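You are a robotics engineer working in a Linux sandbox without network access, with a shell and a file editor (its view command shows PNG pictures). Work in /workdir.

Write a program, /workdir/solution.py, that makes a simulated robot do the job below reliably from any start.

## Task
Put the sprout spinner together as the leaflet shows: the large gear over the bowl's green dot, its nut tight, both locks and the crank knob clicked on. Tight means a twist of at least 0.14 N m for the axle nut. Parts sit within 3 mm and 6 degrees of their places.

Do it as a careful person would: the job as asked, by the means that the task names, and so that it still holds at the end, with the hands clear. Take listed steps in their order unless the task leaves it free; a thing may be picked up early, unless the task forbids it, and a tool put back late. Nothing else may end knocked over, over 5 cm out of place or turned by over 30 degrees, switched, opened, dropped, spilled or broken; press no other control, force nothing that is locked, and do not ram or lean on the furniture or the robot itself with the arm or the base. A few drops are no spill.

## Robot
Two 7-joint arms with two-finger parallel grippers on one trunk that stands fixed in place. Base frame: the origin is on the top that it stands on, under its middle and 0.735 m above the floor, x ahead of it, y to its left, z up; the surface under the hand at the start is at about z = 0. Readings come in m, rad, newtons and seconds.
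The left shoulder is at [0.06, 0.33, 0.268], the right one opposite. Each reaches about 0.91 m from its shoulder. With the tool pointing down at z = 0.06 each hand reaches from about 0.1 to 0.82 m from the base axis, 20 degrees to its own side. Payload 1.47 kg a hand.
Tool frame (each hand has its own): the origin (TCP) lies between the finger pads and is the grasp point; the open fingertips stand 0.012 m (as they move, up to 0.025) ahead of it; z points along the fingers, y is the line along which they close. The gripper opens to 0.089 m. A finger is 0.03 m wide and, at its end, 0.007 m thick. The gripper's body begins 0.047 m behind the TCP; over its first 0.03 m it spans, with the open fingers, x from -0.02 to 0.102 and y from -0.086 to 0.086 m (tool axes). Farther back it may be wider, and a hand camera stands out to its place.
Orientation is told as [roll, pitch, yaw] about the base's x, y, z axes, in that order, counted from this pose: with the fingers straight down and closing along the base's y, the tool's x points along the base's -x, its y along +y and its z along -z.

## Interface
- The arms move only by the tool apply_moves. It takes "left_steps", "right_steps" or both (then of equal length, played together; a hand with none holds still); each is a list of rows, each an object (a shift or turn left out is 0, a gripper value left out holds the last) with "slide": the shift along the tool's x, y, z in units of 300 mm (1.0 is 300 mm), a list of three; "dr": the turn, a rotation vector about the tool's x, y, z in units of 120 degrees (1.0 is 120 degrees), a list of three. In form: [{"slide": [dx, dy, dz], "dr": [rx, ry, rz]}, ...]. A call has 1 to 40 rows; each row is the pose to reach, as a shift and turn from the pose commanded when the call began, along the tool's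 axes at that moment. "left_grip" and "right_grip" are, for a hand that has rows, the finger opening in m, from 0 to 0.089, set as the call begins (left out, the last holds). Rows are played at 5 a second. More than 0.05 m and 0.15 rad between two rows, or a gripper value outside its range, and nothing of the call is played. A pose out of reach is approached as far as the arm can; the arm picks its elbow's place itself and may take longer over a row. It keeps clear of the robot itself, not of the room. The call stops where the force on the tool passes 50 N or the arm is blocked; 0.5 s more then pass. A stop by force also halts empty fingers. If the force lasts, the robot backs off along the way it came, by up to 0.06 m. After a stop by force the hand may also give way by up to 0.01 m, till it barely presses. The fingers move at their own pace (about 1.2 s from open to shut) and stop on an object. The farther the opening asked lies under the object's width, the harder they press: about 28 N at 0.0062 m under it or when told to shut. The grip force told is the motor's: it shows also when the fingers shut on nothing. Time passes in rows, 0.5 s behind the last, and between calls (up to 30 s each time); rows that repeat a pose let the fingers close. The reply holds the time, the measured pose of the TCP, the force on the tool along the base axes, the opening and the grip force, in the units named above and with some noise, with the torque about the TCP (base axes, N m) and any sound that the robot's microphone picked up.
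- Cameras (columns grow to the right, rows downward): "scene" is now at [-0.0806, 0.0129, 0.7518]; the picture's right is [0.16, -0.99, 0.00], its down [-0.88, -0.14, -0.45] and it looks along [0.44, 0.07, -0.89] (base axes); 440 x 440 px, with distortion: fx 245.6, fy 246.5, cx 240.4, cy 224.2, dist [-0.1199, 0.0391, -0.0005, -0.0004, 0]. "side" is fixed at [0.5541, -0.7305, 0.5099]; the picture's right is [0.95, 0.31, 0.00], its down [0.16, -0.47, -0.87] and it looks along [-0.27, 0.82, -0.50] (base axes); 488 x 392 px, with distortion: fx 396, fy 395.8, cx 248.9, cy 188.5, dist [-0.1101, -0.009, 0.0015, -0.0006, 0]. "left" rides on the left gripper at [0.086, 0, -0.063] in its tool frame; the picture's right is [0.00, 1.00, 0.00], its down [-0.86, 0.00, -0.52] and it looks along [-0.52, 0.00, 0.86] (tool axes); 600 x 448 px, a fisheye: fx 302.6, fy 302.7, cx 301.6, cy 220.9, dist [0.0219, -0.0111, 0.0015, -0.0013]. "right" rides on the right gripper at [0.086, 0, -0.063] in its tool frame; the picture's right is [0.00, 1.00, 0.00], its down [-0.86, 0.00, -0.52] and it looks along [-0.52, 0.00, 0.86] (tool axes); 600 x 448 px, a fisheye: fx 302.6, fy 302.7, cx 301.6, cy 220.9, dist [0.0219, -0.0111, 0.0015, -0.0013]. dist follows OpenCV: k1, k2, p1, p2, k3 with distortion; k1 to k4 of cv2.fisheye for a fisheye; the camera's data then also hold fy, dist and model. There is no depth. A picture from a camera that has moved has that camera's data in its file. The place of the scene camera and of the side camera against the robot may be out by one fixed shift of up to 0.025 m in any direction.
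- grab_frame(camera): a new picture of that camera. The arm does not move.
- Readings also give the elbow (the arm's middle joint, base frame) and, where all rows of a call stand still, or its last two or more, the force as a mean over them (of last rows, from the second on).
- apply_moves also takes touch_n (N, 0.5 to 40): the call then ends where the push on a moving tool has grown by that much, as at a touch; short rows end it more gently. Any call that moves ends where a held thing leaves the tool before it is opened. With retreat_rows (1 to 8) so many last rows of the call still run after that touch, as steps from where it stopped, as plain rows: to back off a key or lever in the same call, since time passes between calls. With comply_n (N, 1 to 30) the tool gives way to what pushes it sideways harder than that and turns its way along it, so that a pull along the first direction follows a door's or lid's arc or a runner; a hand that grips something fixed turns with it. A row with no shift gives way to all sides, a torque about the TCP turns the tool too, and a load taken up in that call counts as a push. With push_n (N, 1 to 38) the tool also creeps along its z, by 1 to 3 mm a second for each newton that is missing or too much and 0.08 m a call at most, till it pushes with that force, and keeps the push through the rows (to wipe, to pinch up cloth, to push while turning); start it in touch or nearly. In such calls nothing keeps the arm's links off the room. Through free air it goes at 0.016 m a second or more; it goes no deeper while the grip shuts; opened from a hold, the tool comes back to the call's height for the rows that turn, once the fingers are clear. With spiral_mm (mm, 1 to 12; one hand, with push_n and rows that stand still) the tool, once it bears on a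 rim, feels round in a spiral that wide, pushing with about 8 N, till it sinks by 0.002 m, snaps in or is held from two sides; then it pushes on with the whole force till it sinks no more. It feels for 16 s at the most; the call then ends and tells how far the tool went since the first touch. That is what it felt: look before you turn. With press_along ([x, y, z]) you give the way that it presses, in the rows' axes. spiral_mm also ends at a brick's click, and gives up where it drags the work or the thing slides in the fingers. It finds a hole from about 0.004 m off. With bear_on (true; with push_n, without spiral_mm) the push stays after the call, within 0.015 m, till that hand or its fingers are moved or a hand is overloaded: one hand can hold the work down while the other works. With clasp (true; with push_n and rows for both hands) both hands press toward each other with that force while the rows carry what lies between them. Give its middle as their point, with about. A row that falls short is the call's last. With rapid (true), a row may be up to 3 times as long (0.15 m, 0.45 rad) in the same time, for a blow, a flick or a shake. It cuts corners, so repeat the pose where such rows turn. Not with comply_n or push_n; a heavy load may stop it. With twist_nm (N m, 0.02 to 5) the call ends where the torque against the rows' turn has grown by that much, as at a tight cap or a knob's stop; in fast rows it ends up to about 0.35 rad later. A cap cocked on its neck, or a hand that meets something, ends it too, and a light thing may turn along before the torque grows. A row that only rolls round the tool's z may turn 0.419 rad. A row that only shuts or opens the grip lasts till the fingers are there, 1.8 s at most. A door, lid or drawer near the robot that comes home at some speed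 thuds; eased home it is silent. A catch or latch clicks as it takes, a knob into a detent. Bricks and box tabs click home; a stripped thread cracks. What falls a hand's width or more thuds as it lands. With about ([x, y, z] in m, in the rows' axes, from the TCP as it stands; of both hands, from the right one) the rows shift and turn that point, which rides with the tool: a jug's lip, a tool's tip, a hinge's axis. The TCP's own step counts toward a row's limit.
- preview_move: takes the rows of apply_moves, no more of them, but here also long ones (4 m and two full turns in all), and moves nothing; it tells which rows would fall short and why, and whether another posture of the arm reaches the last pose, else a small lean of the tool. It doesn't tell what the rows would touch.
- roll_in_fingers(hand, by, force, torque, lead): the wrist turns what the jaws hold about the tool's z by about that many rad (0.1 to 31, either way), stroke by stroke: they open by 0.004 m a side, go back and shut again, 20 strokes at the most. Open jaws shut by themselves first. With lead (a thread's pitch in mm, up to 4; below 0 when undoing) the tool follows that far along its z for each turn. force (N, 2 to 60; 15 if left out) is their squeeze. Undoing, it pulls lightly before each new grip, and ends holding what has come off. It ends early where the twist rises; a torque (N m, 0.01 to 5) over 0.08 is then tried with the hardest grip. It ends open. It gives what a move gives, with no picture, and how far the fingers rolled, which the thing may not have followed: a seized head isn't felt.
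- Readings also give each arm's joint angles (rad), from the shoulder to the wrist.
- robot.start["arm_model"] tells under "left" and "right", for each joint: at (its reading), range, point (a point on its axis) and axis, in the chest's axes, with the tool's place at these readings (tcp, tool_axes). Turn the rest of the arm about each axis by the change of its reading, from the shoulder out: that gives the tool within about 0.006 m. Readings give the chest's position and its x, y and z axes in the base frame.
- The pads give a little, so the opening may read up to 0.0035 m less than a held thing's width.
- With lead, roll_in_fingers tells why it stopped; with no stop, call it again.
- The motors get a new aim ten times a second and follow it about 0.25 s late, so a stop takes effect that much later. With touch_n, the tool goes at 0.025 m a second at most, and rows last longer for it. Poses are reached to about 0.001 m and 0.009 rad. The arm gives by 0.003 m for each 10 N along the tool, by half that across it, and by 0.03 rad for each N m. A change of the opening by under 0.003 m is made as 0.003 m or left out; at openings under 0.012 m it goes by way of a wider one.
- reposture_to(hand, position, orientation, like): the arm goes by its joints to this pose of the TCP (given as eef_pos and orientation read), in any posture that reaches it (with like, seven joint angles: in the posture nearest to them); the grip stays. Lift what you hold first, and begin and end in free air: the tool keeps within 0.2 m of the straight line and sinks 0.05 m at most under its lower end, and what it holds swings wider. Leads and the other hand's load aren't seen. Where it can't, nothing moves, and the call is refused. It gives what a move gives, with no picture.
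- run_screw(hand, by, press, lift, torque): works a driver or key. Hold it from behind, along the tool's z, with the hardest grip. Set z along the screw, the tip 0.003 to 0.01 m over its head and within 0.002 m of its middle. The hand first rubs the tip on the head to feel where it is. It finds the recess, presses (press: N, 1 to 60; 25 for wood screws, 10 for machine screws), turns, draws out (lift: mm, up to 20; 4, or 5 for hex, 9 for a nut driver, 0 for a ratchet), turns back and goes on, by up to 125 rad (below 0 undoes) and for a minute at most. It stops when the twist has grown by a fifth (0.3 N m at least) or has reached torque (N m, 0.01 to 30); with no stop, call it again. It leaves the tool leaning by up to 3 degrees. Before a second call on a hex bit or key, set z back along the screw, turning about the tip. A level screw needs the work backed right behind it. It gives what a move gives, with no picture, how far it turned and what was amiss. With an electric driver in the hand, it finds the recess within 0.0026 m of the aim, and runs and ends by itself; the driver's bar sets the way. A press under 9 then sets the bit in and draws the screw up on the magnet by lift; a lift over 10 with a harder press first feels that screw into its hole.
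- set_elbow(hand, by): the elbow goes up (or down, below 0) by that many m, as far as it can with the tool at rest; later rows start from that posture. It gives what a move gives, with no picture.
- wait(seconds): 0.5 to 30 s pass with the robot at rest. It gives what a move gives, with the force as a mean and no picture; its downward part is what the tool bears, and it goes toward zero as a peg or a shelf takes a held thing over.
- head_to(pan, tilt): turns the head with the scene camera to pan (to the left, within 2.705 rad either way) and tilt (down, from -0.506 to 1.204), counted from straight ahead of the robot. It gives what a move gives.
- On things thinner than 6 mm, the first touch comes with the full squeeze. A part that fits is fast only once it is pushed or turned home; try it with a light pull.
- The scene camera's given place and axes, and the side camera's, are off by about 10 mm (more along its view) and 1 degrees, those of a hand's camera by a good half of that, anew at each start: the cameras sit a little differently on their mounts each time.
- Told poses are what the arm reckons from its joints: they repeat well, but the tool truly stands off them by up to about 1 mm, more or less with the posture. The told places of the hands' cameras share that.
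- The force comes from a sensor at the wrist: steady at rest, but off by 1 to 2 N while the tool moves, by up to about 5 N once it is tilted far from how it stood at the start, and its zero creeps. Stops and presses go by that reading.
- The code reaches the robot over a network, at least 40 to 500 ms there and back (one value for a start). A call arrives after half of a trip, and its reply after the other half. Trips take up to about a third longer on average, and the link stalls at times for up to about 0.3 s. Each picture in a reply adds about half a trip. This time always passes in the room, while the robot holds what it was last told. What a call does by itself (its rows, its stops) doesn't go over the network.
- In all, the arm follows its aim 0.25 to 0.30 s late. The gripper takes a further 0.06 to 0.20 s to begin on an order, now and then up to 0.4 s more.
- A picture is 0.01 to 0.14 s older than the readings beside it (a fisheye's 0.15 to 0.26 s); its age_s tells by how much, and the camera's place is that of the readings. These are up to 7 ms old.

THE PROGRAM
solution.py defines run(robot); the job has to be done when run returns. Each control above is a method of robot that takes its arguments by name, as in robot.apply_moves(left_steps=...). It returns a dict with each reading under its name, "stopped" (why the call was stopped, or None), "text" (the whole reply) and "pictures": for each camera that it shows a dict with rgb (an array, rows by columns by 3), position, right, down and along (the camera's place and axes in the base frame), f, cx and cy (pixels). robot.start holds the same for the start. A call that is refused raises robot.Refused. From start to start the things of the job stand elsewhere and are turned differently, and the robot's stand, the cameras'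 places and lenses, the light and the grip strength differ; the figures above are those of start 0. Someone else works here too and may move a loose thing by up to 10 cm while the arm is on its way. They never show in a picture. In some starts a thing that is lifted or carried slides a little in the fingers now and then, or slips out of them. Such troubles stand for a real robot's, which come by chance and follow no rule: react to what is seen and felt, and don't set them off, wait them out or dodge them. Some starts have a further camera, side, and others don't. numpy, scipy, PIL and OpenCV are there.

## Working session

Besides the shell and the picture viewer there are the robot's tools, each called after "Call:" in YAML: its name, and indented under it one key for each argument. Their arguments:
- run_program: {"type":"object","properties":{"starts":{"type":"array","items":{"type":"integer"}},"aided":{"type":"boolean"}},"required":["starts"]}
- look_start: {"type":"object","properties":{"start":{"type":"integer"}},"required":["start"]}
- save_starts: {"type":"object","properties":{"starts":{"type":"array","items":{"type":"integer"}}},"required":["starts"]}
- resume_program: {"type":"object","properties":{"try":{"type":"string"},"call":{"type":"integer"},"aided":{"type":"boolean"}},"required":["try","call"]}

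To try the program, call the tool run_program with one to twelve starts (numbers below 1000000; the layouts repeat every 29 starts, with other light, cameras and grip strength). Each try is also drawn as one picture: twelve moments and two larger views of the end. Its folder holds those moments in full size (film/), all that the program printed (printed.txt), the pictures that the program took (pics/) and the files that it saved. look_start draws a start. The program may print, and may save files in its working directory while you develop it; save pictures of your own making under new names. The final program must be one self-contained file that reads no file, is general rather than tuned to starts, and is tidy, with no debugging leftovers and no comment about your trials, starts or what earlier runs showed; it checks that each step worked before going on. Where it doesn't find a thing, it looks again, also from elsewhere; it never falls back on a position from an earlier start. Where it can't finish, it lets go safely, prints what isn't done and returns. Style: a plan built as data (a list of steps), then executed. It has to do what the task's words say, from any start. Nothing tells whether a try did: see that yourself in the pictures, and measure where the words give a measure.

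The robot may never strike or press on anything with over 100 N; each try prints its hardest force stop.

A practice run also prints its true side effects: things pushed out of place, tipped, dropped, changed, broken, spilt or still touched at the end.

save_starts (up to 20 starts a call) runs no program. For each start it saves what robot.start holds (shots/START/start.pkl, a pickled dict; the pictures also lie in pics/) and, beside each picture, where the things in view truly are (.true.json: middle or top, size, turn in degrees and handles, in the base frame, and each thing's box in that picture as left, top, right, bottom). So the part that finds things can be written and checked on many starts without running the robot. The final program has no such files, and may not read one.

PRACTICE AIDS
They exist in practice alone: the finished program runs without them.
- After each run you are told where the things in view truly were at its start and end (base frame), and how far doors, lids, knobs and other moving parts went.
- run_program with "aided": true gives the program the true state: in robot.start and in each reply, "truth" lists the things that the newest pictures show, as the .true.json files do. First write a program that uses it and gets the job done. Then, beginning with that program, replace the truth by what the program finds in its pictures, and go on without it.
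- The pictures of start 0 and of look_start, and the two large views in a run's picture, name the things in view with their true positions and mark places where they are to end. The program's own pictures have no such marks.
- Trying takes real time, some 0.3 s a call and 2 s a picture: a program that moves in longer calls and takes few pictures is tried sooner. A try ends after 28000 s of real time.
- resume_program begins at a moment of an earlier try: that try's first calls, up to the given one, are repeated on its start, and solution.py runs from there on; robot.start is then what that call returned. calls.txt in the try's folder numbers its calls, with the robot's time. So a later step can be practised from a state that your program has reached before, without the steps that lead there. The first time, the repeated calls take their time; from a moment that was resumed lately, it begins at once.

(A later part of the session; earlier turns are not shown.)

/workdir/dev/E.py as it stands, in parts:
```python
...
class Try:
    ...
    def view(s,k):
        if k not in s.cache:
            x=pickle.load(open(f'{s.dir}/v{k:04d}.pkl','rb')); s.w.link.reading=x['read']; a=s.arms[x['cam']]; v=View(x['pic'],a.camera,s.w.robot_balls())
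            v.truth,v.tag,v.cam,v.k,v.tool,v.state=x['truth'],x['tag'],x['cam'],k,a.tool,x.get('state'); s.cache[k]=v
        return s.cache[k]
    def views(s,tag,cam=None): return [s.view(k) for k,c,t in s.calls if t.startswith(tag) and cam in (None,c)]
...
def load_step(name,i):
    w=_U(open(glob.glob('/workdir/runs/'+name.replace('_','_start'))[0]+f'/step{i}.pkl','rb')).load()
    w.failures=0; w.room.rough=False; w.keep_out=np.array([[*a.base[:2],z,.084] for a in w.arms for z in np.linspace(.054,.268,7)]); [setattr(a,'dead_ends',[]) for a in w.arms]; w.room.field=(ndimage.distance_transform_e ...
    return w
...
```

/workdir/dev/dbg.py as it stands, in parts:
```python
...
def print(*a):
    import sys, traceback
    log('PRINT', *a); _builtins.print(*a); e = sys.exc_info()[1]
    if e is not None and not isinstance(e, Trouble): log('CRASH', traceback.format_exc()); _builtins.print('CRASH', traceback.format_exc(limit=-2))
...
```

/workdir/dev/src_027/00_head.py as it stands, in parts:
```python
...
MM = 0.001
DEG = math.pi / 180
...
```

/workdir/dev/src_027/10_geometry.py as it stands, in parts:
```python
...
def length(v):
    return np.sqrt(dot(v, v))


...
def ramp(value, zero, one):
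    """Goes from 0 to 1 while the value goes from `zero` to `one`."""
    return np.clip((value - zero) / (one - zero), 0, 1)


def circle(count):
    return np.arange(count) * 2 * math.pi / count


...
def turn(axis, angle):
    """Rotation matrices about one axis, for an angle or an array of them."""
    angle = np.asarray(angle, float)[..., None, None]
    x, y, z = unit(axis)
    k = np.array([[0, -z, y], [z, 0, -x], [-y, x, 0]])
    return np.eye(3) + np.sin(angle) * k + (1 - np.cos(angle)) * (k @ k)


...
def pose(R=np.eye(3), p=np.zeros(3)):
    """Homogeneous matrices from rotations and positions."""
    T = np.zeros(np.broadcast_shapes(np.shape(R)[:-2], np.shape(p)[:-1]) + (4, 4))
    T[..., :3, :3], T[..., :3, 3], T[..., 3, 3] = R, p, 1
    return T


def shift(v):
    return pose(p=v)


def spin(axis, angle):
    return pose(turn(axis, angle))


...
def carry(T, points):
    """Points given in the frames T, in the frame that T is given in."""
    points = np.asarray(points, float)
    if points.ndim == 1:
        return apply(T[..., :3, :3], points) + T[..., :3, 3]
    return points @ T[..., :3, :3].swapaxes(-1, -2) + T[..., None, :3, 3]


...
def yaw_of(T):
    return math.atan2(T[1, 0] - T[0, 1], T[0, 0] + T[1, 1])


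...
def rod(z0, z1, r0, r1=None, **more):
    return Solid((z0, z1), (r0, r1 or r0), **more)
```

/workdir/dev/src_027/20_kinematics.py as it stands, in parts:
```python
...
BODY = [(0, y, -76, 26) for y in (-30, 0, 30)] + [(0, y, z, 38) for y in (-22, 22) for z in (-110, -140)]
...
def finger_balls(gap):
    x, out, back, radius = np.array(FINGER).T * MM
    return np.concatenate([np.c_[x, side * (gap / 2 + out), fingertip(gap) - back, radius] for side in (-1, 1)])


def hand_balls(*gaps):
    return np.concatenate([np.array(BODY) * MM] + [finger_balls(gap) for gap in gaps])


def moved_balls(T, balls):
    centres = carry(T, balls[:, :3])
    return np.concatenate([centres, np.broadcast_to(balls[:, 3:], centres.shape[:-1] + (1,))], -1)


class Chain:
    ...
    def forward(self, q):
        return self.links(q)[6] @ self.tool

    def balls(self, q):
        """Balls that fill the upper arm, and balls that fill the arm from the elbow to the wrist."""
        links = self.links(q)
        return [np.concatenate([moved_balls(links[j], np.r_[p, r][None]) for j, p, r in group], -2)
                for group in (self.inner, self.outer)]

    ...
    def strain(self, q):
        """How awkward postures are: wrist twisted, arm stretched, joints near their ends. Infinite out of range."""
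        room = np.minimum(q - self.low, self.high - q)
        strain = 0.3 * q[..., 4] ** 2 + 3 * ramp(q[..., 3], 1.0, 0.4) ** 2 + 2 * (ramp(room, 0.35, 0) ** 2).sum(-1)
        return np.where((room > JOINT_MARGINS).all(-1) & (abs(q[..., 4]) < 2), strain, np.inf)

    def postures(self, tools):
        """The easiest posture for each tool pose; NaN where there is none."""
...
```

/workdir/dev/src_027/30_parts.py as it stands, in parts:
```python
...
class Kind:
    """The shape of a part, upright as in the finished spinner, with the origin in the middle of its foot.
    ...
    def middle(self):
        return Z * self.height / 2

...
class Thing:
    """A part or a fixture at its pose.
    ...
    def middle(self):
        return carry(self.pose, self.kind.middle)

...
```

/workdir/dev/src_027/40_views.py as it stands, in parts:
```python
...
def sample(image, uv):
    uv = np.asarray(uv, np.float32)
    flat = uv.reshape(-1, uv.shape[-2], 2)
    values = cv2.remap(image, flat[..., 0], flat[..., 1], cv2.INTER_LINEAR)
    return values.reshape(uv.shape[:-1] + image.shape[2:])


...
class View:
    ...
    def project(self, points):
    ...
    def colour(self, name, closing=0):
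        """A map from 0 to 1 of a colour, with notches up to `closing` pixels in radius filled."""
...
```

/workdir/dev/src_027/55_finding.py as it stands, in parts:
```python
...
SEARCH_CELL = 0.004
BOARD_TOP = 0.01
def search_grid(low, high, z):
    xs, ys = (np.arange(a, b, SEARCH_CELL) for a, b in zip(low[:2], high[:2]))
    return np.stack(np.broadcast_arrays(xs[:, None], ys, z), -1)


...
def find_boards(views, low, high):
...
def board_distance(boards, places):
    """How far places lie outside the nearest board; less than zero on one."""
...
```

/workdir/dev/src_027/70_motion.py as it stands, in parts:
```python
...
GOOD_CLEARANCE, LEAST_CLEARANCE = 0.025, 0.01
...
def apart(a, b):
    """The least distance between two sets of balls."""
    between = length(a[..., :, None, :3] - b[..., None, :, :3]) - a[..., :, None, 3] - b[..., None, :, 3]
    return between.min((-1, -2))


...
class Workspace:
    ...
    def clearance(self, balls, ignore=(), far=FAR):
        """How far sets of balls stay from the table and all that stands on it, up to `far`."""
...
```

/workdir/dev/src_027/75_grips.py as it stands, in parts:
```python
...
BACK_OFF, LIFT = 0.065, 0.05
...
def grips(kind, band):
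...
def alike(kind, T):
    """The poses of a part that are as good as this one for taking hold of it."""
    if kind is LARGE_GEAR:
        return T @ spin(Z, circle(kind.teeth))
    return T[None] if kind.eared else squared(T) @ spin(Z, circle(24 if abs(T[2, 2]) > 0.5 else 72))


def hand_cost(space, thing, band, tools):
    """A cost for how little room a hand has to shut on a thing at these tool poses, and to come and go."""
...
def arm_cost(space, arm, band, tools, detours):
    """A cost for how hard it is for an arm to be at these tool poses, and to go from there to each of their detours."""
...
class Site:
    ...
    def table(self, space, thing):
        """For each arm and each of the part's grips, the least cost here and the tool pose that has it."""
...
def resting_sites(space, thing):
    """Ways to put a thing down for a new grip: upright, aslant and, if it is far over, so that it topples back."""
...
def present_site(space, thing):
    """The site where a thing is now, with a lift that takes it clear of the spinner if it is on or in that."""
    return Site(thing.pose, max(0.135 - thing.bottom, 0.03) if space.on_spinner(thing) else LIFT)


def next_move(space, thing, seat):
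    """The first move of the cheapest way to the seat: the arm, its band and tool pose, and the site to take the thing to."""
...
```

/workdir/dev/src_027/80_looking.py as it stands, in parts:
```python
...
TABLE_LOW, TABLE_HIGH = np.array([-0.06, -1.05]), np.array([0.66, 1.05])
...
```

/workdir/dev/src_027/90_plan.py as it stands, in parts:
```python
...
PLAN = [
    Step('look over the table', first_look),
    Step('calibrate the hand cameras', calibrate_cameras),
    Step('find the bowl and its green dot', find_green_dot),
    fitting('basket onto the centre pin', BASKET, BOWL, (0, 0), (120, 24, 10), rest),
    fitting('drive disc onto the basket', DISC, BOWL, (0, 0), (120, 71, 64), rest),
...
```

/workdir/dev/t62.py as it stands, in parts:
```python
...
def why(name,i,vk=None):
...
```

```bash
cd /workdir/dev; cat > t99.py <<'EOF'
from t62 import *
w,th,im=why('027_34',6)
seat=PLAN[6].arguments[0]
band=th.kind.bands[0]
site=present_site(w,th)
tools=(alike(th.kind,site.pose)[:,None]@grips(th.kind,band)[0]).reshape(-1,4,4)
hc=hand_cost(w,th,band,tools); ok=np.isfinite(hc); print('hand ok',ok.sum(),'of',len(ok))
for arm in w.arms:
    q=arm.chain.postures(tools[ok]); r=np.isfinite(q).all(1); s=np.isfinite(arm.chain.strain(q[r])); qq=q[r][s]
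    print(arm.name,'reach',r.sum(),'strain ok',s.sum())
    (inner,outer),tool=arm.chain.balls(qq),arm.chain.forward(qq); gap=band.ajar
    hand,fingers=moved_balls(tool,hand_balls(gap)[::2]),moved_balls(tool,finger_balls(gap))
    other=w.other(arm).chain; sh=np.r_[other.column,[[*other.shoulder,.08]]]
    cs=np.array([w.clearance(outer,[None]),apart(outer,sh),apart(hand,sh),apart(hand,arm.chain.column),apart(hand,inner),apart(fingers,w.keep_out)+LEAST_CLEARANCE])
    print((cs>.01).sum(1),(cs.min(0)>.01).sum(), np.sort(cs.min(0))[-5:].round(3))
    print('arm cost finite',np.isfinite(arm_cost(w,arm,band,tools[ok],[])).sum(),np.isfinite(arm_cost(w,arm,band,tools[ok],[backed])).sum(),np.isfinite(arm_cost(w,arm,band,tools[ok],[backed,shift(.05*Z).__matmul__])).sum())
here=site.table(w,th)[0]; there=seat.site(w).table(w,th)[0]
print(np.isfinite(here).sum(1),np.isfinite(there).sum(1),np.isfinite(here+there).sum(1))
print('rests',len(resting_sites(w,th)))
try: print(next_move(w,th,seat.site(w))[0].name)
except Trouble as e: print(e)
EOF
python t99.py
```

```text
027_34 lock [ 0.155 -0.005  0.01 ] 0 here [0 0] there [36 77] of 220 room at thing [0.37  0.37  0.371 0.374] spots [[0.18, 0.03, 0.01], [0.24, 0.01, 0.01]]
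hand ok 0 of 5280
left reach 0 strain ok 0Traceback (most recent call last):
  File "/workdir/dev/t99.py", line 14, in <module>
    cs=np.array([w.clearance(outer,[None]),apart(outer,sh),apart(hand,sh),apart(hand,arm.chain.column),apart(hand,inner),apart(fingers,w.keep_out)+LEAST_CLEARANCE])
                 ~~~~~~~~~~~^^^^^^^^^^^^^^
  File "/workdir/dev/src/70_motion.py", line 244, in clearance
    distance, reach = np.minimum(points[:, 2], self.room.distance(points)), radii.max() + far
                                                                            ~~~~~~~~~^^
    return umr_maximum(a, axis, None, out, keepdims, initial, where)
ValueError: zero-size array to reduction operation maximum which has no identity
```

```bash
cd /workdir/dev; cat > t99.py <<'EOF'
from t62 import *
w,th,im=why('027_34',6)
print([ (b.middle.round(3),yaw_of(b.pose)/DEG, b.kind.solids[0]) for b in w.boards])
w2=load_step('024_5',6); print([ (b.middle.round(3),yaw_of(b.pose)/DEG) for b in w2.boards])
band=th.kind.bands[0]
site=present_site(w,th)
tools=(alike(th.kind,site.pose)[:,None]@grips(th.kind,band)[0]).reshape(-1,4,4)
fingers = np.concatenate([finger_balls(band.shut), finger_balls(band.ajar)])
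way_in = np.concatenate([finger_balls(band.ajar)[::2] - [0, 0, back, 0] for back in (0.012, 0.03, BACK_OFF)])
body = np.concatenate([np.array(BODY) * MM - [0, 0, back, 0] for back in (0, BACK_OFF)])
balls = np.concatenate([finger_balls(band.ajar), body[:len(BODY)]])
ok=(tools[:, 2, :3] @ balls[:, :3].T + tools[:, 2, 3:] > balls[:, 3]).all(1); print('over table',ok.sum())
T=tools[ok]
for nm,b in (('body',body),('fingers',fingers),('way',way_in)):
    c=w.clearance(moved_balls(T,b),[th],.03); print(nm,np.sort(c)[-3:].round(4),(c>.002).sum())
    c=w.clearance(moved_balls(T,b),[th]+w.boards,.03); print(nm,'no boards',np.sort(c)[-3:].round(4),(c>.002).sum())
print(board_distance(w.boards,th.middle[None]))
r=Try('027_34'); v=r.view(39); print([ (t['name'],np.round(t['centre'],3),t.get('yaw'),t.get('size')) for t in v.truth if 'board' in t['name'] or 'lock' in t['name']])
EOF
python t99.py; grep -n "def find_boards" -A45 src/55_finding.py
```

```text
027_34 lock [ 0.155 -0.005  0.01 ] 0 here [0 0] there [36 77] of 220 room at thing [0.37  0.37  0.371 0.374] spots [[0.18, 0.03, 0.01], [0.24, 0.01, 0.01]]
[(array([ 0.34 , -0.518,  0.005]), 90.0, Solid(z=(0, 10.0), r=(0.5, 0.5), at=(0, 0), core=(np.float64(134.0), np.float64(150.0)), wall=0)), (array([0.31 , 0.138, 0.005]), 87.75425720214844, Solid(z=(0, 10.0), r=(0.5, 0.5), at=(0, 0), core=(np.float64(158.35040283203125), np.float64(179.86329650878906)), wall=0))]
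[(array([ 0.336, -0.52 ,  0.005]), 0.0), (array([0.335, 0.116, 0.005]), 87.99044799804688)]
over table 744
body [0.021 0.022 0.023] 191
body no boards [0.03 0.03 0.03] 191
fingers [-0.005 -0.004 -0.004] 0
fingers no boards [0.005 0.005 0.005] 221
way [0.007 0.007 0.007] 262
way no boards [0.017 0.017 0.017] 328
[-0.01]
[('lid lock', array([ 0.156, -0.006,  0.01 ]), 154.0, [0.018, 0.018, 0.02]), ('lid lock', array([ 0.249, -0.699,  0.01 ]), -16.0, [0.018, 0.018, 0.02]), ('spinner parts board', array([0.338, 0.116, 0.005]), -92.0, [0.27, 0.3, 0.01]), ('spinner parts board', array([ 0.34 , -0.52 ,  0.005]), -90.0, [0.27, 0.3, 0.01])]
40:def find_boards(views, low, high):
41-    grid = search_grid(low, high, BOARD_TOP)
42-    total, weights = 0, 0
43-    for view in views:
44-        uv = view.project(grid)
45-        board, wood, seen = (sample(image, uv) for image in (view.colour('board'), view.colour('wood'), view.seen))
46-        weight = seen * (0.4 / length(grid - view.eye)) ** 4
47-        total, weights = total + weight * board, weights + weight * np.maximum(wood + board, 0.6)
48-    patches = cv2.morphologyEx(np.uint8(total / (weights + 0.02) > 0.5), cv2.MORPH_OPEN, disk(2))
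49-    boards = []
50-    for outline in cv2.findContours(cv2.morphologyEx(patches, cv2.MORPH_CLOSE, disk(8)), cv2.RETR_EXTERNAL,
51-                                    cv2.CHAIN_APPROX_SIMPLE)[0]:
52-        if cv2.contourArea(outline) * SEARCH_CELL ** 2 > 0.02:
53-            centre, size, angle = cv2.minAreaRect(outline[..., ::-1].copy())
54-            shape = rod(0, BOARD_TOP / MM, 0.5, core=tuple((np.array(size) + 1) * SEARCH_CELL / MM / 2))
55-            boards.append(Thing(Kind('board', 'board', (shape,)),
56-                                pose(turn(Z, angle * DEG), np.r_[low[:2] + np.array(centre) * SEARCH_CELL, 0])))
57-    return boards
58-
59-
60-def board_distance(boards, places):
61-    """How far places lie outside the nearest board; less than zero on one."""
62-    distance = np.full(np.shape(places)[:-1], np.inf)
63-    for board in boards:
64-        shape = board.kind.solids[0]
65-        beyond = abs(carry(inverse(board.pose), places)[..., :2]) - np.array(shape.core) * MM
66-        distance = np.minimum(distance, length(np.maximum(beyond, 0)) + np.minimum(beyond.max(-1), 0))
67-    return distance
68-
69-
70-def ground_at(boards, places):
71-    return BOARD_TOP * (board_distance(boards, places) < 0)
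72-
73-
74-def resting_pose(kind, R, place, ground):
75-    """The part, turned by R, with its middle over the place and its lowest point on the ground."""
76-    T = pose(R, place - R @ kind.middle)
77-    return shift(Z * (ground - Thing(kind, T).bottom)) @ T
78-
79-
80-def attitude(tilt, azimuth):
81-    return turn(Z, azimuth) @ turn(Y, tilt)
82-
83-
84-def implausibility(kind, T, boards):
85-    """From 0 to 1: how far a pose is from lying on the table, on a board, or over the edge of one."""
```

```bash
cd /workdir/dev; cat src/55_finding.py | sed -n '1,39p;84,175p'; cat src/50_fitting.py
```

```text
# ---------------------------------------------------------------- finding parts

SEARCH_CELL = 0.004
BOARD_TOP = 0.01


def search_grid(low, high, z):
    xs, ys = (np.arange(a, b, SEARCH_CELL) for a, b in zip(low[:2], high[:2]))
    return np.stack(np.broadcast_arrays(xs[:, None], ys, z), -1)


def disk_mean(image, inner, outer):
    """The mean of a map on the search grid over a ring round each cell."""
    steps = np.arange(-math.ceil(outer / SEARCH_CELL), math.ceil(outer / SEARCH_CELL) + 1) * SEARCH_CELL
    radii = np.hypot(steps[:, None], steps)
    kernel = ((radii >= inner) & (radii <= outer)).astype(np.float32)
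    return cv2.filter2D(image, -1, kernel / kernel.sum(), borderType=cv2.BORDER_CONSTANT)


def sightings(kind, views, low, high, height=None):
    """Places that show a patch of the part's colour and size on bare table, as (likeness, place), the best first."""
    grid = search_grid(low, high, height or (0.015 if kind.height < 0.05 else 0.8 * kind.height))
    outside = kind.extent + 3 * MM if kind.small else kind.radius + 0.01
    total, weights = 0, 0
    for view in views:
        uv = view.project(grid)
        visible = sample(view.seen, uv)
        own, bare = (sample(view.colour(name), uv) * visible for name in (kind.colour, 'bare'))
        seen, seen_around = disk_mean(visible, 0, 0.85 * kind.radius), disk_mean(visible, outside, outside + 0.012) + 1e-3
        inside = disk_mean(own, 0, 0.85 * kind.radius) / np.maximum(seen, 0.5)
        own, bare = (disk_mean(share, outside, outside + 0.012) / seen_around for share in (own, bare))
        weight = seen * (0.4 / length(grid - view.eye)) ** 4
        total += weight * inside * (1 - own) * (0.15 + 0.85 * bare ** 2)
        weights += weight
    likeness = ndimage.gaussian_filter(total / (weights + 0.05), 0.7)
    peaks = (likeness == ndimage.maximum_filter(likeness, round(2 * kind.extent / SEARCH_CELL))) & (likeness > 0.03)
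    return sorted(zip(likeness[peaks], grid[peaks]), key=lambda sighting: -sighting[0])


def implausibility(kind, T, boards):
    """From 0 to 1: how far a pose is from lying on the table, on a board, or over the edge of one."""
    skin = carry(T, kind.skin[:, :3])
    outside = board_distance(boards, skin)
    sunk = (BOARD_TOP * (outside < -4 * MM) - skin[:, 2]).max()
    afloat = (skin[:, 2] - BOARD_TOP * (outside < 4 * MM)).min()
    leaning = abs(tilt_of(T) / DEG - np.abs([0, 180, *kind.lying])).min()
    propped = math.asin(BOARD_TOP / kind.extent) / DEG * (abs(outside).min() < 4 * MM)
    return max(ramp(sunk, 1 * MM, 3.5 * MM), ramp(afloat, 1.5 * MM, 7 * MM), 0.7 * ramp(leaning - propped, 8, 20))


def coverage(kind, T, view):
    """The share of a part's outline that is filled with its colour."""
    shape = view.silhouette(kind.solids, T) * view.seen
    return (view.colour(kind.colour) * shape).sum() / (shape.sum() + 30)


def refine(kind, T, views, leeway, rough=True):
    """A close fit from a rough or a near one, with the part turned the right way about its axis."""
    if kind.eared and rough:
        T = turned_to_ears(kind, T, views)
    if kind is not LARGE_GEAR:
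        T = fit(kind, T, views, leeway, (8, 6, 4) if rough and not kind.small else (4, 4)).pose
    if kind.teeth:
        T = scan(kind, T @ spin(Z, circle(5) / kind.teeth), views, 0.8 * MM, 3)
    found = fit(kind, T, views, leeway, (3, *FINE))
    if kind.marks:
        options, evidence = mark_evidence(kind, found.pose, views)
        found.pose = options[evidence.argmax()]
    found.quality *= 0.5 + 0.5 * ramp(max(coverage(kind, found.pose, view) for view in views), 0.2, 0.6)
    found.quality *= ramp(found.share_seen, 0.1, 0.6)
    return found


def rough_poses(kind, place, views, boards):
    """The likeliest poses of a part near a place, for each way in which it might lie, and whether it leans."""
    step = (1.2 if kind.small else 2.5) * MM

    def best(tilts, azimuths, ground):
        return scan(kind, [resting_pose(kind, attitude(tilt * DEG, azimuth), place, ground)
                           for tilt in tilts for azimuth in azimuths], views, step)

    if kind is BOWL:
        yield best([0], [0], 0), False
        return
    by_edge = abs(board_distance(boards, place)) < kind.extent + 0.012
    for ground in (0, BOARD_TOP) if by_edge else (ground_at(boards, place),):
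        level = [best([tilt], [0], ground) for tilt in (0, 180)]
        for tilt in kind.lying:
            lying = best([tilt], circle(24), ground)
            level += [lying, best([tilt], [angle_about(Z, -X, axis_of(lying))], ground)]
        yield from itertools.product(level, (False, True))
    if by_edge and kind.small:
        yield from ((best(tilts, circle(12), 0), True) for tilts in ((25, 45), (135, 155), (75,), (105,)))
    elif by_edge:
        away = circle(24)[np.argmax(board_distance(boards, place + 0.01 * heading(circle(24))))]
        yield from ((best([math.degrees(BOARD_TOP / (span * kind.radius))], [away], 0), True) for span in (1.1, 1.7))


def recognise(kind, place, views, boards):
    """The best fit of a part near a place. Its quality also counts how well the part would be supported."""
    fits = []
    for guess, leaning in rough_poses(kind, place, views, boards):
        fits.append(refine(kind, guess, views, slack(3, 3 * leaning, 10 * leaning, 10)))
        fits[-1].quality *= (1 - 0.12 * leaning) * (1 - 0.4 * implausibility(kind, fits[-1].pose, boards))
    return max(fits, key=lambda found: found.quality)


def recognise_aloft(kind, centre, views):
    """The best fit of a part that may lie in any way in or on the spinner, from two views or more."""
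    seen = [sighting for height in np.arange(0.04, 0.135, 0.006)
            for sighting in sightings(kind, views, centre - 0.12, centre + 0.12, height)[:1]]
    places = [place for _, place in sorted(seen, key=lambda sighting: -sighting[0])[:2 if kind.small else 8:1 if kind.small else 3]]
    tilts = [0, 45, 135, 180, *kind.lying] if kind.small else [0, 12, 25, 40]
    guesses = [scan(kind, [shift(place) @ pose(attitude(tilt * DEG, azimuth)) @ shift(-kind.middle)
                           for azimuth in circle(16 if tilt % 180 else 1)], views, (1.2 if kind.small else 2.5) * MM)
               for place in places for tilt in tilts]
    return max([refine(kind, guess, views, slack(3, 5, 12, 10)) for guess in guesses] + [Fit(pose())],
               key=lambda found: found.quality)


def hole_evidence(kind, T, views):
    """Above zero where the ends in view show the bore at the part's foot, below zero where at its top."""
    evidence = 0
    for view, (end, outward) in itertools.product(views, ((0, -1), (kind.height, 1))):
        facing = outward * unit(carry(inverse(T), view.eye) - end * Z)[2]
        rings = [carry(T, end * Z + radius * heading(circle(16))) for radius in (1.5 * MM, 3 * MM, 6.3 * MM)]
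        if facing > 0.45 and view.sees(rings[2]).all():
            light = np.log(sample(view.smooth, view.project(np.array(rings)))[..., 0] + 8)
            darker = np.median(light[2]) - np.percentile(light[:2], 30)
            evidence -= outward * facing * np.clip(darker / 0.25 - 1, -1, 1)
    return evidence
# ---------------------------------------------------------------- fitting shapes to pictures

PROFILE_STEP = 0.5
VIEW_PLAY, BLUR_PIXELS = 0.5 * MM, 0.5
COARSE, FINE = (10, 7, 5), (3, 2, 2, 1.5)


def solid_outline(solid, eye):
    """Points on a solid's outline as seen from the eye, and the stretch of outline that each stands for."""
    rims, outs = solid.rims
    facing = dot(outs + Z * (solid.r[0] - solid.r[1]) / (solid.z[1] - solid.z[0]), eye - rims[0])
    points, stretches = [], []
    for rim, end_shows in zip(rims, (eye[2] < rims[0, 0, 2], eye[2] > rims[1, 0, 2])):
        on_outline = (facing > 0) != end_shows
        points.append(rim[on_outline])
        stretches.append((np.roll(rim, -1, 0) - np.roll(rim, 1, 0))[on_outline] / 2)
    count = math.ceil(math.sqrt(solid.z[1] - solid.z[0]))
    for i in np.flatnonzero((facing > 0) != np.roll(facing > 0, 1)):
        low, high = rims[:, i] + (rims[:, i - 1] - rims[:, i]) * facing[i] / (facing[i] - facing[i - 1])
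        points.append(low + (high - low) * (np.arange(count)[:, None] + 0.5) / count)
        stretches.append(np.tile((high - low) / count, (count, 1)))
    return np.concatenate(points), np.concatenate(stretches)


class Edges:
    """Where a part at a given pose should show edges in a view, and where the picture has them.

    A wide search takes only the outline. A narrow one adds the rings, with real teeth in place of a gear's outline.
    """

    def __init__(self, kind, T, view, reach):
        eye = carry(inverse(T), view.eye)
        rings = [ring for ring in kind.rings if reach <= 4 and (
            not ring.teeth or reach <= 3 and unit(eye - ring.centre)[2] * (1 if ring.z else -1) > 0.45)]
        solids = kind.solids[any(ring.teeth for ring in rings):]
        pieces = [(*solid_outline(s, eye), s.rims[0].mean((0, 1)), True) for s in solids]
        pieces += [(*ring.outline, ring.centre, False) for ring in rings]
        points, stretches = (np.concatenate([piece[i] for piece in pieces]) for i in (0, 1))
        centres, outer = (np.repeat([piece[i] for piece in pieces], [len(piece[0]) for piece in pieces], 0) for i in (2, 3))
        uv, ahead, inside = view.project(carry(T, np.stack([points, points + 0.01 * stretches, centres])))
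        normal = unit((ahead - uv)[:, ::-1] * [1, -1])
        normal *= np.where(dot(normal, uv - inside) < 0, -1, 1)[:, None]
        shows = sample(view.silhouette(kind.solids, T), uv + 2 * normal) == 0
        shows[~outer] = kind.shows(points[~outer], eye)
        keep = shows & (sample(view.seen, uv) > 0.99)
        self.view, self.points = view, carry(T, points[keep])
        self.uv, self.normal, self.outer = uv[keep], normal[keep], outer[keep]
        self.pixels, self.expected = 100 * length(ahead - uv)[keep], 100 * length(ahead - uv)[shows].sum()
        self.teeth = bool(kind.teeth)
        self.colour = view.colour(kind.colour, round(4 * MM * view.scale(place_of(T))) * self.teeth)

    def evidence(self, contrast, step):
        """How much like the part's edge it is, if the picture has this contrast and its colour ends this much."""
        sharp = contrast / (contrast + 0.12)
        return np.where(self.outer[:, None], 0.8 * step if self.teeth else sharp * (0.35 + 0.9 * np.maximum(step, -0.3)), sharp)

    def slid(self, shifts, blur):
        """The evidence for all edges together, within `blur` pixels, after each of these shifts in the picture."""
        inner, outer = (self.uv[:, None] + side * blur * self.normal[:, None] + shifts for side in (-1, 1))
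        a, b = sample(self.view.smooth, inner), sample(self.view.smooth, outer)
        contrast = length(a - b) / ((a + b).mean(-1) + 60)
        return self.pixels @ self.evidence(contrast, sample(self.colour, inner) - sample(self.colour, outer))

    def search(self, reach):
        along = np.arange(-reach - 3, reach + 3.01, PROFILE_STEP)
        uv = self.uv[:, None] + along[:, None] * self.normal[:, None]
        aside = self.normal[:, None, ::-1] * [1, -1]
        rgb = sum(sample(self.view.smooth, uv + k * aside) for k in (-1.2, 0, 1.2)) / 3
        slope = length(rgb[:, 7:-5] - rgb[:, 5:-7]) / (rgb.mean((1, 2))[:, None] + 30)
        step = -ndimage.gaussian_filter1d(sample(self.colour, uv), 3, axis=1, order=1)[:, 6:-6] * 8
        signal = np.where(self.outer[:, None] & self.teeth, step, slope)
        evidence = self.evidence(slope, step) * (signal >= ndimage.maximum_filter1d(signal, 3, axis=1))
        along, rows = along[6:-6], np.arange(len(uv))
        best = np.clip(np.argmax(evidence * np.exp(-0.5 * (along / reach) ** 2), 1), 1, len(along) - 2)
        before, peak, after = (signal[rows, best + k] for k in (-1, 0, 1))
        between = np.clip(0.5 * (after - before) / np.maximum(2 * peak - before - after, 1e-6), -1, 1)
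        self.offset = along[best] + PROFILE_STEP * between
        self.strength = np.maximum(evidence[rows, best], 0)
        self.match = self.strength * np.exp(-0.5 * (self.offset / 1.2) ** 2)

    def gradient(self):
        """Pixels that each edge point moves outward for each metre that it moves along the base axes."""
        moved = self.view.project(self.points + 1e-5 * np.eye(3)[:, None])
        return dot(moved - self.uv, self.normal).T / 1e-5


@dataclass
class Fit:
    pose: np.ndarray
    quality: float = 0.0
    share_seen: float = 0.0


def slack(across, up=0.0, tilt=0.0, yaw=0.0):
    """How far a guess may be off, in millimetres and degrees."""
    return np.array([across * MM, across * MM, up * MM, tilt * DEG, tilt * DEG, yaw * DEG]) + 1e-6


def fit(kind, guess, views, leeway, reaches=COARSE + FINE, axes=np.eye(3), camera=None):
    """Moves a part from the guess, within a leeway along and about `axes`, till its edges lie on those in the views.

    `reaches` are the pixels searched in each round. A `camera`, if given, has its mount fitted too. Each of several
    views may see the part shifted a little, since the arms stand slightly off their told poses, and blur may make it
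    look a little larger or smaller.
    """
    pivot, count = carry(guess, kind.middle), len(views)
    play = VIEW_PLAY * (0.4 if camera else 1) if count > 1 else 1e-6
    spreads = np.r_[leeway, [4 * MM] * 3, [0.01] * 3, [play] * 3 * count, BLUR_PIXELS]
    prior = block_diag(axes, axes, np.eye(len(spreads) - 6)) / spreads
    prior = prior @ prior.T
    state, result = np.r_[np.zeros(6), untwist(camera.mount) if camera else np.zeros(6), np.zeros(3 * count + 1)], Fit(guess)
    for reach in reaches:
        edges = [Edges(kind, shift(own) @ result.pose, view, reach) for view, own in zip(views, state[12:-1].reshape(-1, 3))]
        found = [e for e in edges if len(e.points)]
        if not found:
            return Fit(guess)
        jacobian = []
        for e in found:
            e.search(reach)
            g, lens = e.gradient(), e.view.frame[:3, :3]
            part = np.c_[g, np.cross(e.points - carry(result.pose, kind.middle), g)]
            mount = -np.c_[g @ lens, np.cross(e.points - e.view.eye, g) @ lens] * (e.view.camera is camera)
            jacobian.append(np.column_stack([part, mount, *(g * (other is e) for other in edges), e.outer]))
        jacobian = np.concatenate(jacobian)
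        offset, strength, pixels, match = (np.concatenate([getattr(e, name) for e in found])
                                           for name in ('offset', 'strength', 'pixels', 'match'))
        change = np.zeros(len(state))
        for spread in (reach, reach / 2.5, reach / 5):
            weight = strength ** 2 * pixels / 3 / (1 + ((offset - jacobian @ change) / spread) ** 2)
            change = np.linalg.solve(jacobian.T * weight @ jacobian + prior, jacobian.T * weight @ offset - prior @ state)
        state[:-1] += change[:-1]
        if camera:
            camera.mount = twist(state[6:12])
        result = Fit(about(pivot, twist(state[:6])) @ guess, match @ pixels / pixels.sum(),
                     pixels.sum() / sum(e.expected for e in edges))
    return result


def scan(kind, guesses, views, step, reach=4):
    """Slides each guess over the table, by up to eight steps, and gives the pose whose edges suit the pictures best."""
    offsets = step * np.array([(x, y, 0) for x in range(-8, 9) for y in range(-8, 9) if math.hypot(x, y) <= 8])
    best = Fit(guesses[0])
    for T in guesses:
        middle, evidence, pixels = carry(T, kind.middle), np.zeros(len(offsets)), 1
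        for view in views:
            edges = Edges(kind, T, view, reach)
            if len(edges.points):
                shifts = view.project(middle + offsets) - view.project(middle)
                evidence += edges.slid(shifts, max(0.8 * step * view.scale(middle), 1))
                pixels += edges.pixels.sum()
        if evidence.max() / pixels > best.quality:
            best = Fit(shift(offsets[evidence.argmax()]) @ T, evidence.max() / pixels)
    return best.pose


def spot_evidence(view, colour, centre, radius):
    """How much a spot stands out from most of what lies round it, the more so if it is a gap in the given colour."""
    rings = view.project(centre) + np.array([0.35, 1.9])[:, None, None] * heading(circle(12))[:, :2] * radius * view.scale(centre)
    (inner, outer), (gap, around) = sample(view.smooth, rings), sample(view.colour(colour), rings)
    contrast = np.percentile(length(np.log((inner.mean(0) + 20) / (outer + 20))), 35)
    return view.sees(centre)[0] * (contrast + (1 - gap.mean()) * np.percentile(around, 35))


def mark_evidence(kind, T, views):
    """The turns of a part that look alike but for its marks, and how well the marks show for each."""
    options = T @ spin(Z, circle(kind.teeth or 2))
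    return options, np.array([sum(spot_evidence(view, kind.colour, carry(option, mark[:3]), mark[3])
                                  for view in views for mark in np.array(kind.marks) * MM) for option in options])


def turned_to_ears(kind, T, views):
    angles = circle(180)
    points = carry(T, 0.093 * heading(angles) + Z * kind.rings[0].z * MM)
    colour = sum(sample(view.colour(kind.colour) * view.seen, view.project(points)) for view in views)
    colour = ndimage.gaussian_filter1d(colour, 2, mode='wrap')
    return T @ spin(Z, angles[np.argmax(colour * np.roll(colour, 90))])
```

```bash
cd /workdir/dev; cat src/40_views.py; cat > t100.py <<'EOF'
from E import *
r=Try('027_34'); views=r.survey
low,high=TABLE_LOW,TABLE_HIGH
grid = search_grid(low, high, BOARD_TOP)
total, weights = 0, 0
for view in views:
    uv = view.project(grid)
    board, wood, seen = (sample(image, uv) for image in (view.colour('board'), view.colour('wood'), view.seen))
    weight = seen * (0.4 / length(grid - view.eye)) ** 4
    total, weights = total + weight * board, weights + weight * np.maximum(wood + board, 0.6)
m=total/(weights+.02)
im=cv2.cvtColor(np.uint8(255*np.clip(m,0,1))[::-1,::-1],cv2.COLOR_GRAY2BGR)
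ims=[cv2.resize(im,(1200,int(1200*im.shape[0]/im.shape[1])))]
row=np.hstack([cv2.resize(np.ascontiguousarray(v.rgb[...,::-1]).astype(np.uint8) if hasattr(v,'rgb') else np.zeros((448,600,3),np.uint8),(400,299)) for v in views[:3]])
cv2.imwrite('/workdir/view/m.png',np.vstack([ims[0],row]))
EOF
python t100.py
```

```text
# ---------------------------------------------------------------- pictures

WOOD = np.array([0.21, -0.27])
CHROMA_BINS = np.arange(-1, 1.01, 0.02)

# How much a pixel has each colour, from its log red/green (a) and log blue/green (b) against a grey thing.
COLOURS = {
    'wood': lambda a, b: ramp(a, 0.07, 0.12) * ramp(a, 0.55, 0.42) * ramp(b, -0.08, -0.14) * ramp(b, -0.72, -0.6),
    'board': lambda a, b: ramp(b - a, 0.14, 0.22) * ramp(b - a, 0.85, 0.65) * ramp(b, -0.02, 0.04),
    'blue': lambda a, b: ramp(b - a, 0.55, 0.95) * ramp(b, 0.15, 0.3),
    'green': lambda a, b: ramp(np.maximum(a, b), -0.1, -0.3),
    'yellow': lambda a, b: ramp(b + 1.6 * a, -0.08, -0.25) * ramp(a, -0.1, 0.05) * ramp(b, -0.15, -0.3),
    'orange': lambda a, b: ramp(a, 0.38, 0.6) * ramp(b, -0.25, -0.45) * ramp(a + 0.4 * b, 0, 0.15),
    'red': lambda a, b: ramp(a, 0.35, 0.7) * ramp(b + 0.25 * a, -0.2, 0.05),
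    'white': lambda a, b: ramp(a, 0.16, 0.07) * ramp(b - a, 0.24, 0.1) * ramp(a, -0.18, -0.1),
    'black': lambda a, b: ramp(a - b, 0.5, 0.25) * ramp(a - b, -0.42, -0.26),
}


@dataclass(eq=False)
class Camera:
    """What has been learnt about a camera: how it sits on its mount, how far its hand stands off the told place, and
    its colour cast."""
    mount: np.ndarray = field(default_factory=pose)
    offset: np.ndarray = field(default_factory=lambda: np.zeros(3))
    table_colours: np.ndarray = field(default_factory=lambda: np.zeros((len(CHROMA_BINS) - 1,) * 2))

    @property
    def cast(self):
        peak = np.unravel_index(ndimage.gaussian_filter(self.table_colours, 2).argmax(), self.table_colours.shape)
        return CHROMA_BINS[list(peak)] + 0.01 - WOOD


def sample(image, uv):
    uv = np.asarray(uv, np.float32)
    flat = uv.reshape(-1, uv.shape[-2], 2)
    values = cv2.remap(image, flat[..., 0], flat[..., 1], cv2.INTER_LINEAR)
    return values.reshape(uv.shape[:-1] + image.shape[2:])


def disk(radius):
    return cv2.getStructuringElement(cv2.MORPH_ELLIPSE, (2 * round(radius) + 1,) * 2)


def told_frame(picture):
    axes = Rotation.from_matrix(np.array([picture[k] for k in ('right', 'down', 'along')]).T)
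    return pose(axes.as_matrix(), picture['position'])


class View:
    """One picture, with the robot's own limbs masked out."""

    def __init__(self, picture, camera, robot_balls):
        self.camera, self.lens = camera, {k: v for k, v in picture.items() if k != 'rgb'}
        self.told = told_frame(picture)
        self.fisheye = picture.get('model') == 'fisheye'
        self.rgb = picture['rgb']
        self.smooth = cv2.GaussianBlur(self.rgb.astype(np.float32), (0, 0), 0.75)
        self.chroma = np.log((self.smooth[..., ::2] + 4) / (self.smooth[..., 1:2] + 4))
        self.robot_balls, self.maps = robot_balls, {}
        self.mask_robot()

    def mask_robot(self):
        balls, self.seen = self.robot_balls, np.ones(self.rgb.shape[:2], np.float32)
        rows, columns = np.indices(self.seen.shape)
        off_centre = np.hypot(columns - self.lens['cx'], rows - self.lens['cy']) / self.lens['f']
        if self.fisheye:
            self.seen[(off_centre > 1.07) | (rows > 0.86 * len(rows))] = 0
        local = carry(inverse(self.frame), balls[:, :3])
        ahead = local[:, 2] > np.maximum(1.5 * balls[:, 3], 0.4 * length(local))
        sizes = 1.2 * self.lens['f'] * balls[:, 3] / (length(local) if self.fisheye else local[:, 2]) + 2
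        for (u, v), size in zip(self.project(balls[ahead, :3]), sizes[ahead]):
            cv2.circle(self.seen, (round(u), round(v)), round(size), 0, -1)
        self.seen = cv2.erode(self.seen, disk(2), borderValue=0)

    @property
    def frame(self):
        return shift(self.camera.offset) @ self.told @ self.camera.mount

    @property
    def eye(self):
        return place_of(self.frame)

    def project(self, points):
        local = (points - self.eye) @ self.frame[:3, :3]
        aside = np.maximum(length(local[..., :2]), 1e-9)
        angle, k = np.arctan2(aside, local[..., 2]), self.lens['dist']
        if self.fisheye:
            radius = angle * np.polyval([k[3], k[2], k[1], k[0], 1], np.minimum(angle, 1.3) ** 2)
        else:
            slope = np.tan(np.minimum(angle, 1.5))
            radius = slope * np.polyval([k[4], k[1], k[0], 1], np.minimum(slope, 1.3) ** 2)
        focal, centre = [self.lens['f'], self.lens['fy']], [self.lens['cx'], self.lens['cy']]
        return local[..., :2] * (radius / aside)[..., None] * focal + centre

    def scale(self, point):
        """Pixels per metre at a point."""
        return self.lens['f'] / length(point - self.eye)

    def sees(self, points):
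        return sample(self.seen, self.project(np.atleast_2d(points))) > 0.99

    def learn_cast(self, table_points):
        """Counts the warm colours on the table top; the commonest is the wood's."""
        chroma = sample(self.chroma, self.project(table_points))[self.sees(table_points)]
        warm = chroma[chroma[:, 0] - chroma[:, 1] > 0.3]
        self.camera.table_colours += np.histogram2d(*warm.T, [CHROMA_BINS] * 2)[0]

    def colour(self, name, closing=0):
        """A map from 0 to 1 of a colour, with notches up to `closing` pixels in radius filled."""
        if (name, closing) not in self.maps:
            if closing:
                share = cv2.morphologyEx(self.colour(name), cv2.MORPH_CLOSE, disk(closing))
            elif name == 'dark':
                light = np.log(self.smooth.max(-1) + 4)
                share = ramp(cv2.morphologyEx(light, cv2.MORPH_BLACKHAT, np.ones((71, 71))), 0.5, 1.1) * ramp(light, 4.3, 3.8)
            elif name == 'bare':
                share = np.maximum(self.colour('wood'), self.colour('board'))
            else:
                share = COLOURS[name](*np.moveaxis(self.chroma - self.camera.cast, -1, 0))
                share *= {'white': 1 - self.colour('dark'), 'black': self.colour('dark')}.get(name, 1)
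            self.maps[name, closing] = share.astype(np.float32)
        return self.maps[name, closing]

    def silhouette(self, solids, T, grow=0):
        mask = np.zeros(self.seen.shape, np.uint8)
        for solid in solids:
            uv = np.clip(self.project(carry(T, solid.rims[0].reshape(-1, 3))), -2000, 2000)
            cv2.fillConvexPoly(mask, cv2.convexHull((uv * 16).astype(np.int32)), 1, shift=4)
        return cv2.dilate(mask, disk(grow)) if grow else mask

    def without(self, hiders, window=None):
        """This view less the pixels that show any of these things, and less all outside the mouth of a `window` bowl."""
        view = copy.copy(self)
        view.seen = self.seen * self.silhouette([BOWL_MOUTH], window.pose) if window else self.seen.copy()
        for thing in hiders:
            view.seen[self.silhouette(thing.kind.solids + thing.kind.metal, thing.pose, 2) > 0] = 0
        return view
```

View /workdir/view/m.png

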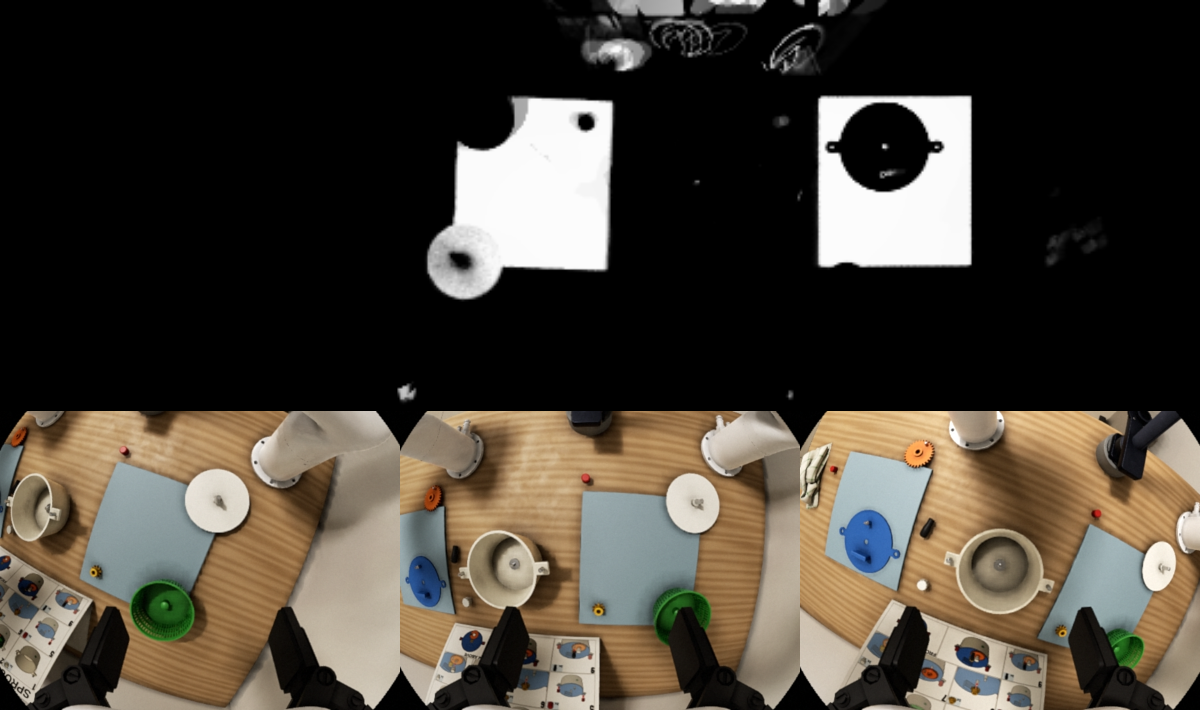

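```bash
cd /workdir/dev; cat > t101.py <<'EOF'
from E import *
import time
BOARD = Kind('board', 'board', (rod(0, 10, 0.5, core=(134.5, 149.5)),))
def find_boards2(views, low, high):
    grid = search_grid(low, high, BOARD_TOP)
    total, weights = 0, 0.02
    for view in views:
        uv = view.project(grid)
        weight = sample(view.seen, uv) * (0.4 / length(grid - view.eye)) ** 4
        total, weights = total + weight * sample(view.colour('board') - view.colour('wood'), uv), weights + weight
    yaws, around = circle(180) / 2, search_grid([-0.204] * 2, [0.205] * 2, 0)
    shapes = [ramp(board_distance([Thing(BOARD, spin(Z, yaw))], around), SEARCH_CELL / 2, -SEARCH_CELL / 2) for yaw in yaws]
    likeness = np.array([cv2.filter2D(total / weights, -1, shape / shape.sum(), borderType=cv2.BORDER_CONSTANT) for shape in shapes])
    best = likeness.max(0)
    peaks = (best == ndimage.maximum_filter(best, len(around))) & (best > 0.25)
    print(np.sort(best[best == ndimage.maximum_filter(best, len(around))])[-3:].round(2),end=' ')
    return [Thing(BOARD, pose(turn(Z, yaw), place * [1, 1, 0])) for yaw, place in zip(yaws[likeness.argmax(0)[peaks]], grid[peaks])]
names=sorted(os.path.basename(d).replace('_start','_') for d in glob.glob('/workdir/runs/02[467]_*'))
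for n in names:
    try: r=Try(n)
    except Exception as e: print(n,e); continue
    tr={}
    for v in r.survey:
        for t in v.truth or []:
            if 'board' in t['name']: tr[tuple(np.round(t['centre'][:2],2))]=t
    def err(bs):
        o=[]
        for t in tr.values():
            T=pose(turn(Z,t['yaw']*DEG),[*t['centre'][:2],0]); cs=carry(T,np.array([[a*t['size'][0]/2,b*t['size'][1]/2,0] for a in(-1,1) for b in(-1,1)]))
            b=min(bs,key=lambda b:length(b.middle-t['centre'])); c=np.array(b.kind.solids[0].core)*MM+.0005
            mine=carry(b.pose,np.array([[a*c[0],bb*c[1],0] for a in(-1,1) for bb in(-1,1)]))
            o.append(round(1000*length(cs[:,None]-mine).min(1).max(),1))
        return len(bs),o
    t0=time.time(); print(n,end=' '); b2=find_boards2(r.survey,TABLE_LOW,TABLE_HIGH); dt=time.time()-t0
    print({tuple(t['size']) for t in tr.values()},'old',err(find_boards(r.survey,TABLE_LOW,TABLE_HIGH)),'new',err(b2),round(dt,1))
EOF
python t101.py | sed 's/np.float64//g'
```

```text
024_13 [0.06 0.72 0.84] {(0.27, 0.3, 0.01)} old (2, [(4.3), (4.9)]) new (2, [(3.2), (1.0)]) 1.8
024_14 [0.12 0.62 0.78] {(0.27, 0.3, 0.01)} old (2, [(6.5), (5.1)]) new (2, [(3.6), (1.0)]) 1.5
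024_16 [0.12 0.68 0.7 ] {(0.27, 0.3, 0.01)} old (2, [(3.8), (3.9)]) new (2, [(4.9), (2.8)]) 1.7
024_18 [0.04 0.65 0.68] {(0.27, 0.3, 0.01)} old (2, [(7.8), (4.3)]) new (2, [(3.6), (2.0)]) 1.7
024_2 [0.08 0.66 0.7 ] {(0.27, 0.3, 0.01)} old (2, [(3.7), (4.3)]) new (2, [(1.0), (2.0)]) 1.7
024_22 [0.06 0.74 0.78] {(0.27, 0.3, 0.01)} old (2, [(6.2), (4.4)]) new (2, [(3.2), (4.2)]) 1.5
024_23 [0.09 0.7  0.82] {(0.27, 0.3, 0.01)} old (2, [(5.2), (4.7)]) new (2, [(4.9), (1.4)]) 1.6
024_27 [0.08 0.67 0.82] {(0.27, 0.3, 0.01)} old (2, [(3.8), (1.6)]) new (2, [(3.6), (2.0)]) 1.5
024_5 [0.   0.71 0.77] {(0.27, 0.3, 0.01)} old (2, [(4.9), (5.1)]) new (2, [(2.8), (2.0)]) 1.5
024_6 [0.05 0.72 0.74] {(0.27, 0.3, 0.01)} old (2, [(7.2), (5.8)]) new (2, [(5.1), (2.0)]) 1.6
024_8 [0.07 0.61 0.78] {(0.27, 0.3, 0.01)} old (2, [(2.9), (4.2)]) new (2, [(3.2), (1.4)]) 1.5
024_9 [0.09 0.67 0.69] {(0.27, 0.3, 0.01)} old (2, [(5.5), (1.6)]) new (2, [(2.0), (2.0)]) 1.6
026_15 [0.   0.72 0.79] {(0.27, 0.3, 0.01)} old (2, [(88.6), (4.5)]) new (2, [(1.0), (5.2)]) 1.6
026_20 [0.06 0.67 0.68] {(0.27, 0.3, 0.01)} old (2, [(3.5), (8.7)]) new (2, [(2.2), (1.4)]) 1.7
026_21 [0.03 0.69 0.71] {(0.27, 0.3, 0.01)} old (2, [(4.1), (6.5)]) new (2, [(5.2), (2.0)]) 1.6
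026_24 [0.   0.63 0.82] {(0.27, 0.3, 0.01)} old (2, [(2.9), (3.4)]) new (2, [(1.4), (1.4)]) 1.7
026_25 [0.   0.67 0.76] {(0.27, 0.3, 0.01)} old (2, [(4.5), (4.6)]) new (2, [(2.2), (7.7)]) 1.7
026_29 [0.05 0.62 0.64] {(0.27, 0.3, 0.01)} old (2, [(4.7), (4.1)]) new (2, [(4.5), (1.4)]) 1.8
026_30 [0.06 0.73 0.77] {(0.27, 0.3, 0.01)} old (2, [(1.6), (4.0)]) new (2, [(2.0), (3.2)]) 1.7
026_32 [0.11 0.72 0.78] {(0.27, 0.3, 0.01)} old (2, [(5.1), (2.9)]) new (2, [(1.0), (2.8)]) 1.4
026_33 [0.   0.72 0.76] {(0.27, 0.3, 0.01)} old (2, [(5.3), (6.7)]) new (2, [(1.0), (2.0)]) 1.7
026_36 [0.   0.78 0.82] {(0.27, 0.3, 0.01)} old (2, [(2.5), (3.6)]) new (2, [(2.0), (0.0)]) 1.7
026_41 [0.06 0.7  0.74] {(0.27, 0.3, 0.01)} old (2, [(5.5), (2.9)]) new (2, [(2.0), (3.6)]) 1.8
026_48 [0.07 0.76 0.81] {(0.27, 0.3, 0.01)} old (2, [(3.2), (4.1)]) new (2, [(1.4), (1.0)]) 1.7
027_26 [0.   0.68 0.7 ] {(0.27, 0.3, 0.01)} old (2, [(14.9), (2.2)]) new (2, [(1.0), (1.0)]) 1.7
027_28 [0.   0.61 0.85] {(0.27, 0.3, 0.01)} old (2, [(3.8), (2.5)]) new (2, [(2.0), (1.0)]) 1.8
027_34 [0.   0.71 0.81] {(0.27, 0.3, 0.01)} old (2, [(74.2), (2.5)]) new (2, [(2.8), (2.0)]) 1.9
027_38 [0.06 0.67 0.67] {(0.27, 0.3, 0.01)} old (2, [(6.5), (4.3)]) new (2, [(2.0), (4.5)]) 1.5
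027_39 [0.   0.7  0.71] {(0.27, 0.3, 0.01)} old (2, [(3.4), (4.8)]) new (2, [(2.2), (3.6)]) 1.6
027_47 [0.04 0.64 0.69] {(0.27, 0.3, 0.01)} old (2, [(7.1), (2.5)]) new (2, [(7.1), (2.0)]) 1.6
027_48 [0.08 0.76 0.81] {(0.27, 0.3, 0.01)} old (2, [(3.6), (4.1)]) new (2, [(1.4), (1.0)]) 1.6
027_51 [0.08 0.74 0.77] {(0.27, 0.3, 0.01)} old (2, [(6.0), (6.2)]) new (2, [(8.5), (3.2)]) 1.7
027_54 [0.   0.68 0.76] {(0.27, 0.3, 0.01)} old (2, [(3.7), (3.6)]) new (2, [(2.2), (2.2)]) 1.7
027_56 [0.08 0.67 0.84] {(0.27, 0.3, 0.01)} old (2, [(5.2), (1.6)]) new (2, [(3.6), (2.0)]) 1.8
027_6 [0.05 0.72 0.74] {(0.27, 0.3, 0.01)} old (2, [(4.9), (6.3)]) new (2, [(5.1), (7.8)]) 1.5
027_70 [0.05 0.7  0.74] {(0.27, 0.3, 0.01)} old (2, [(3.8), (3.8)]) new (2, [(2.0), (3.6)]) 1.7
```

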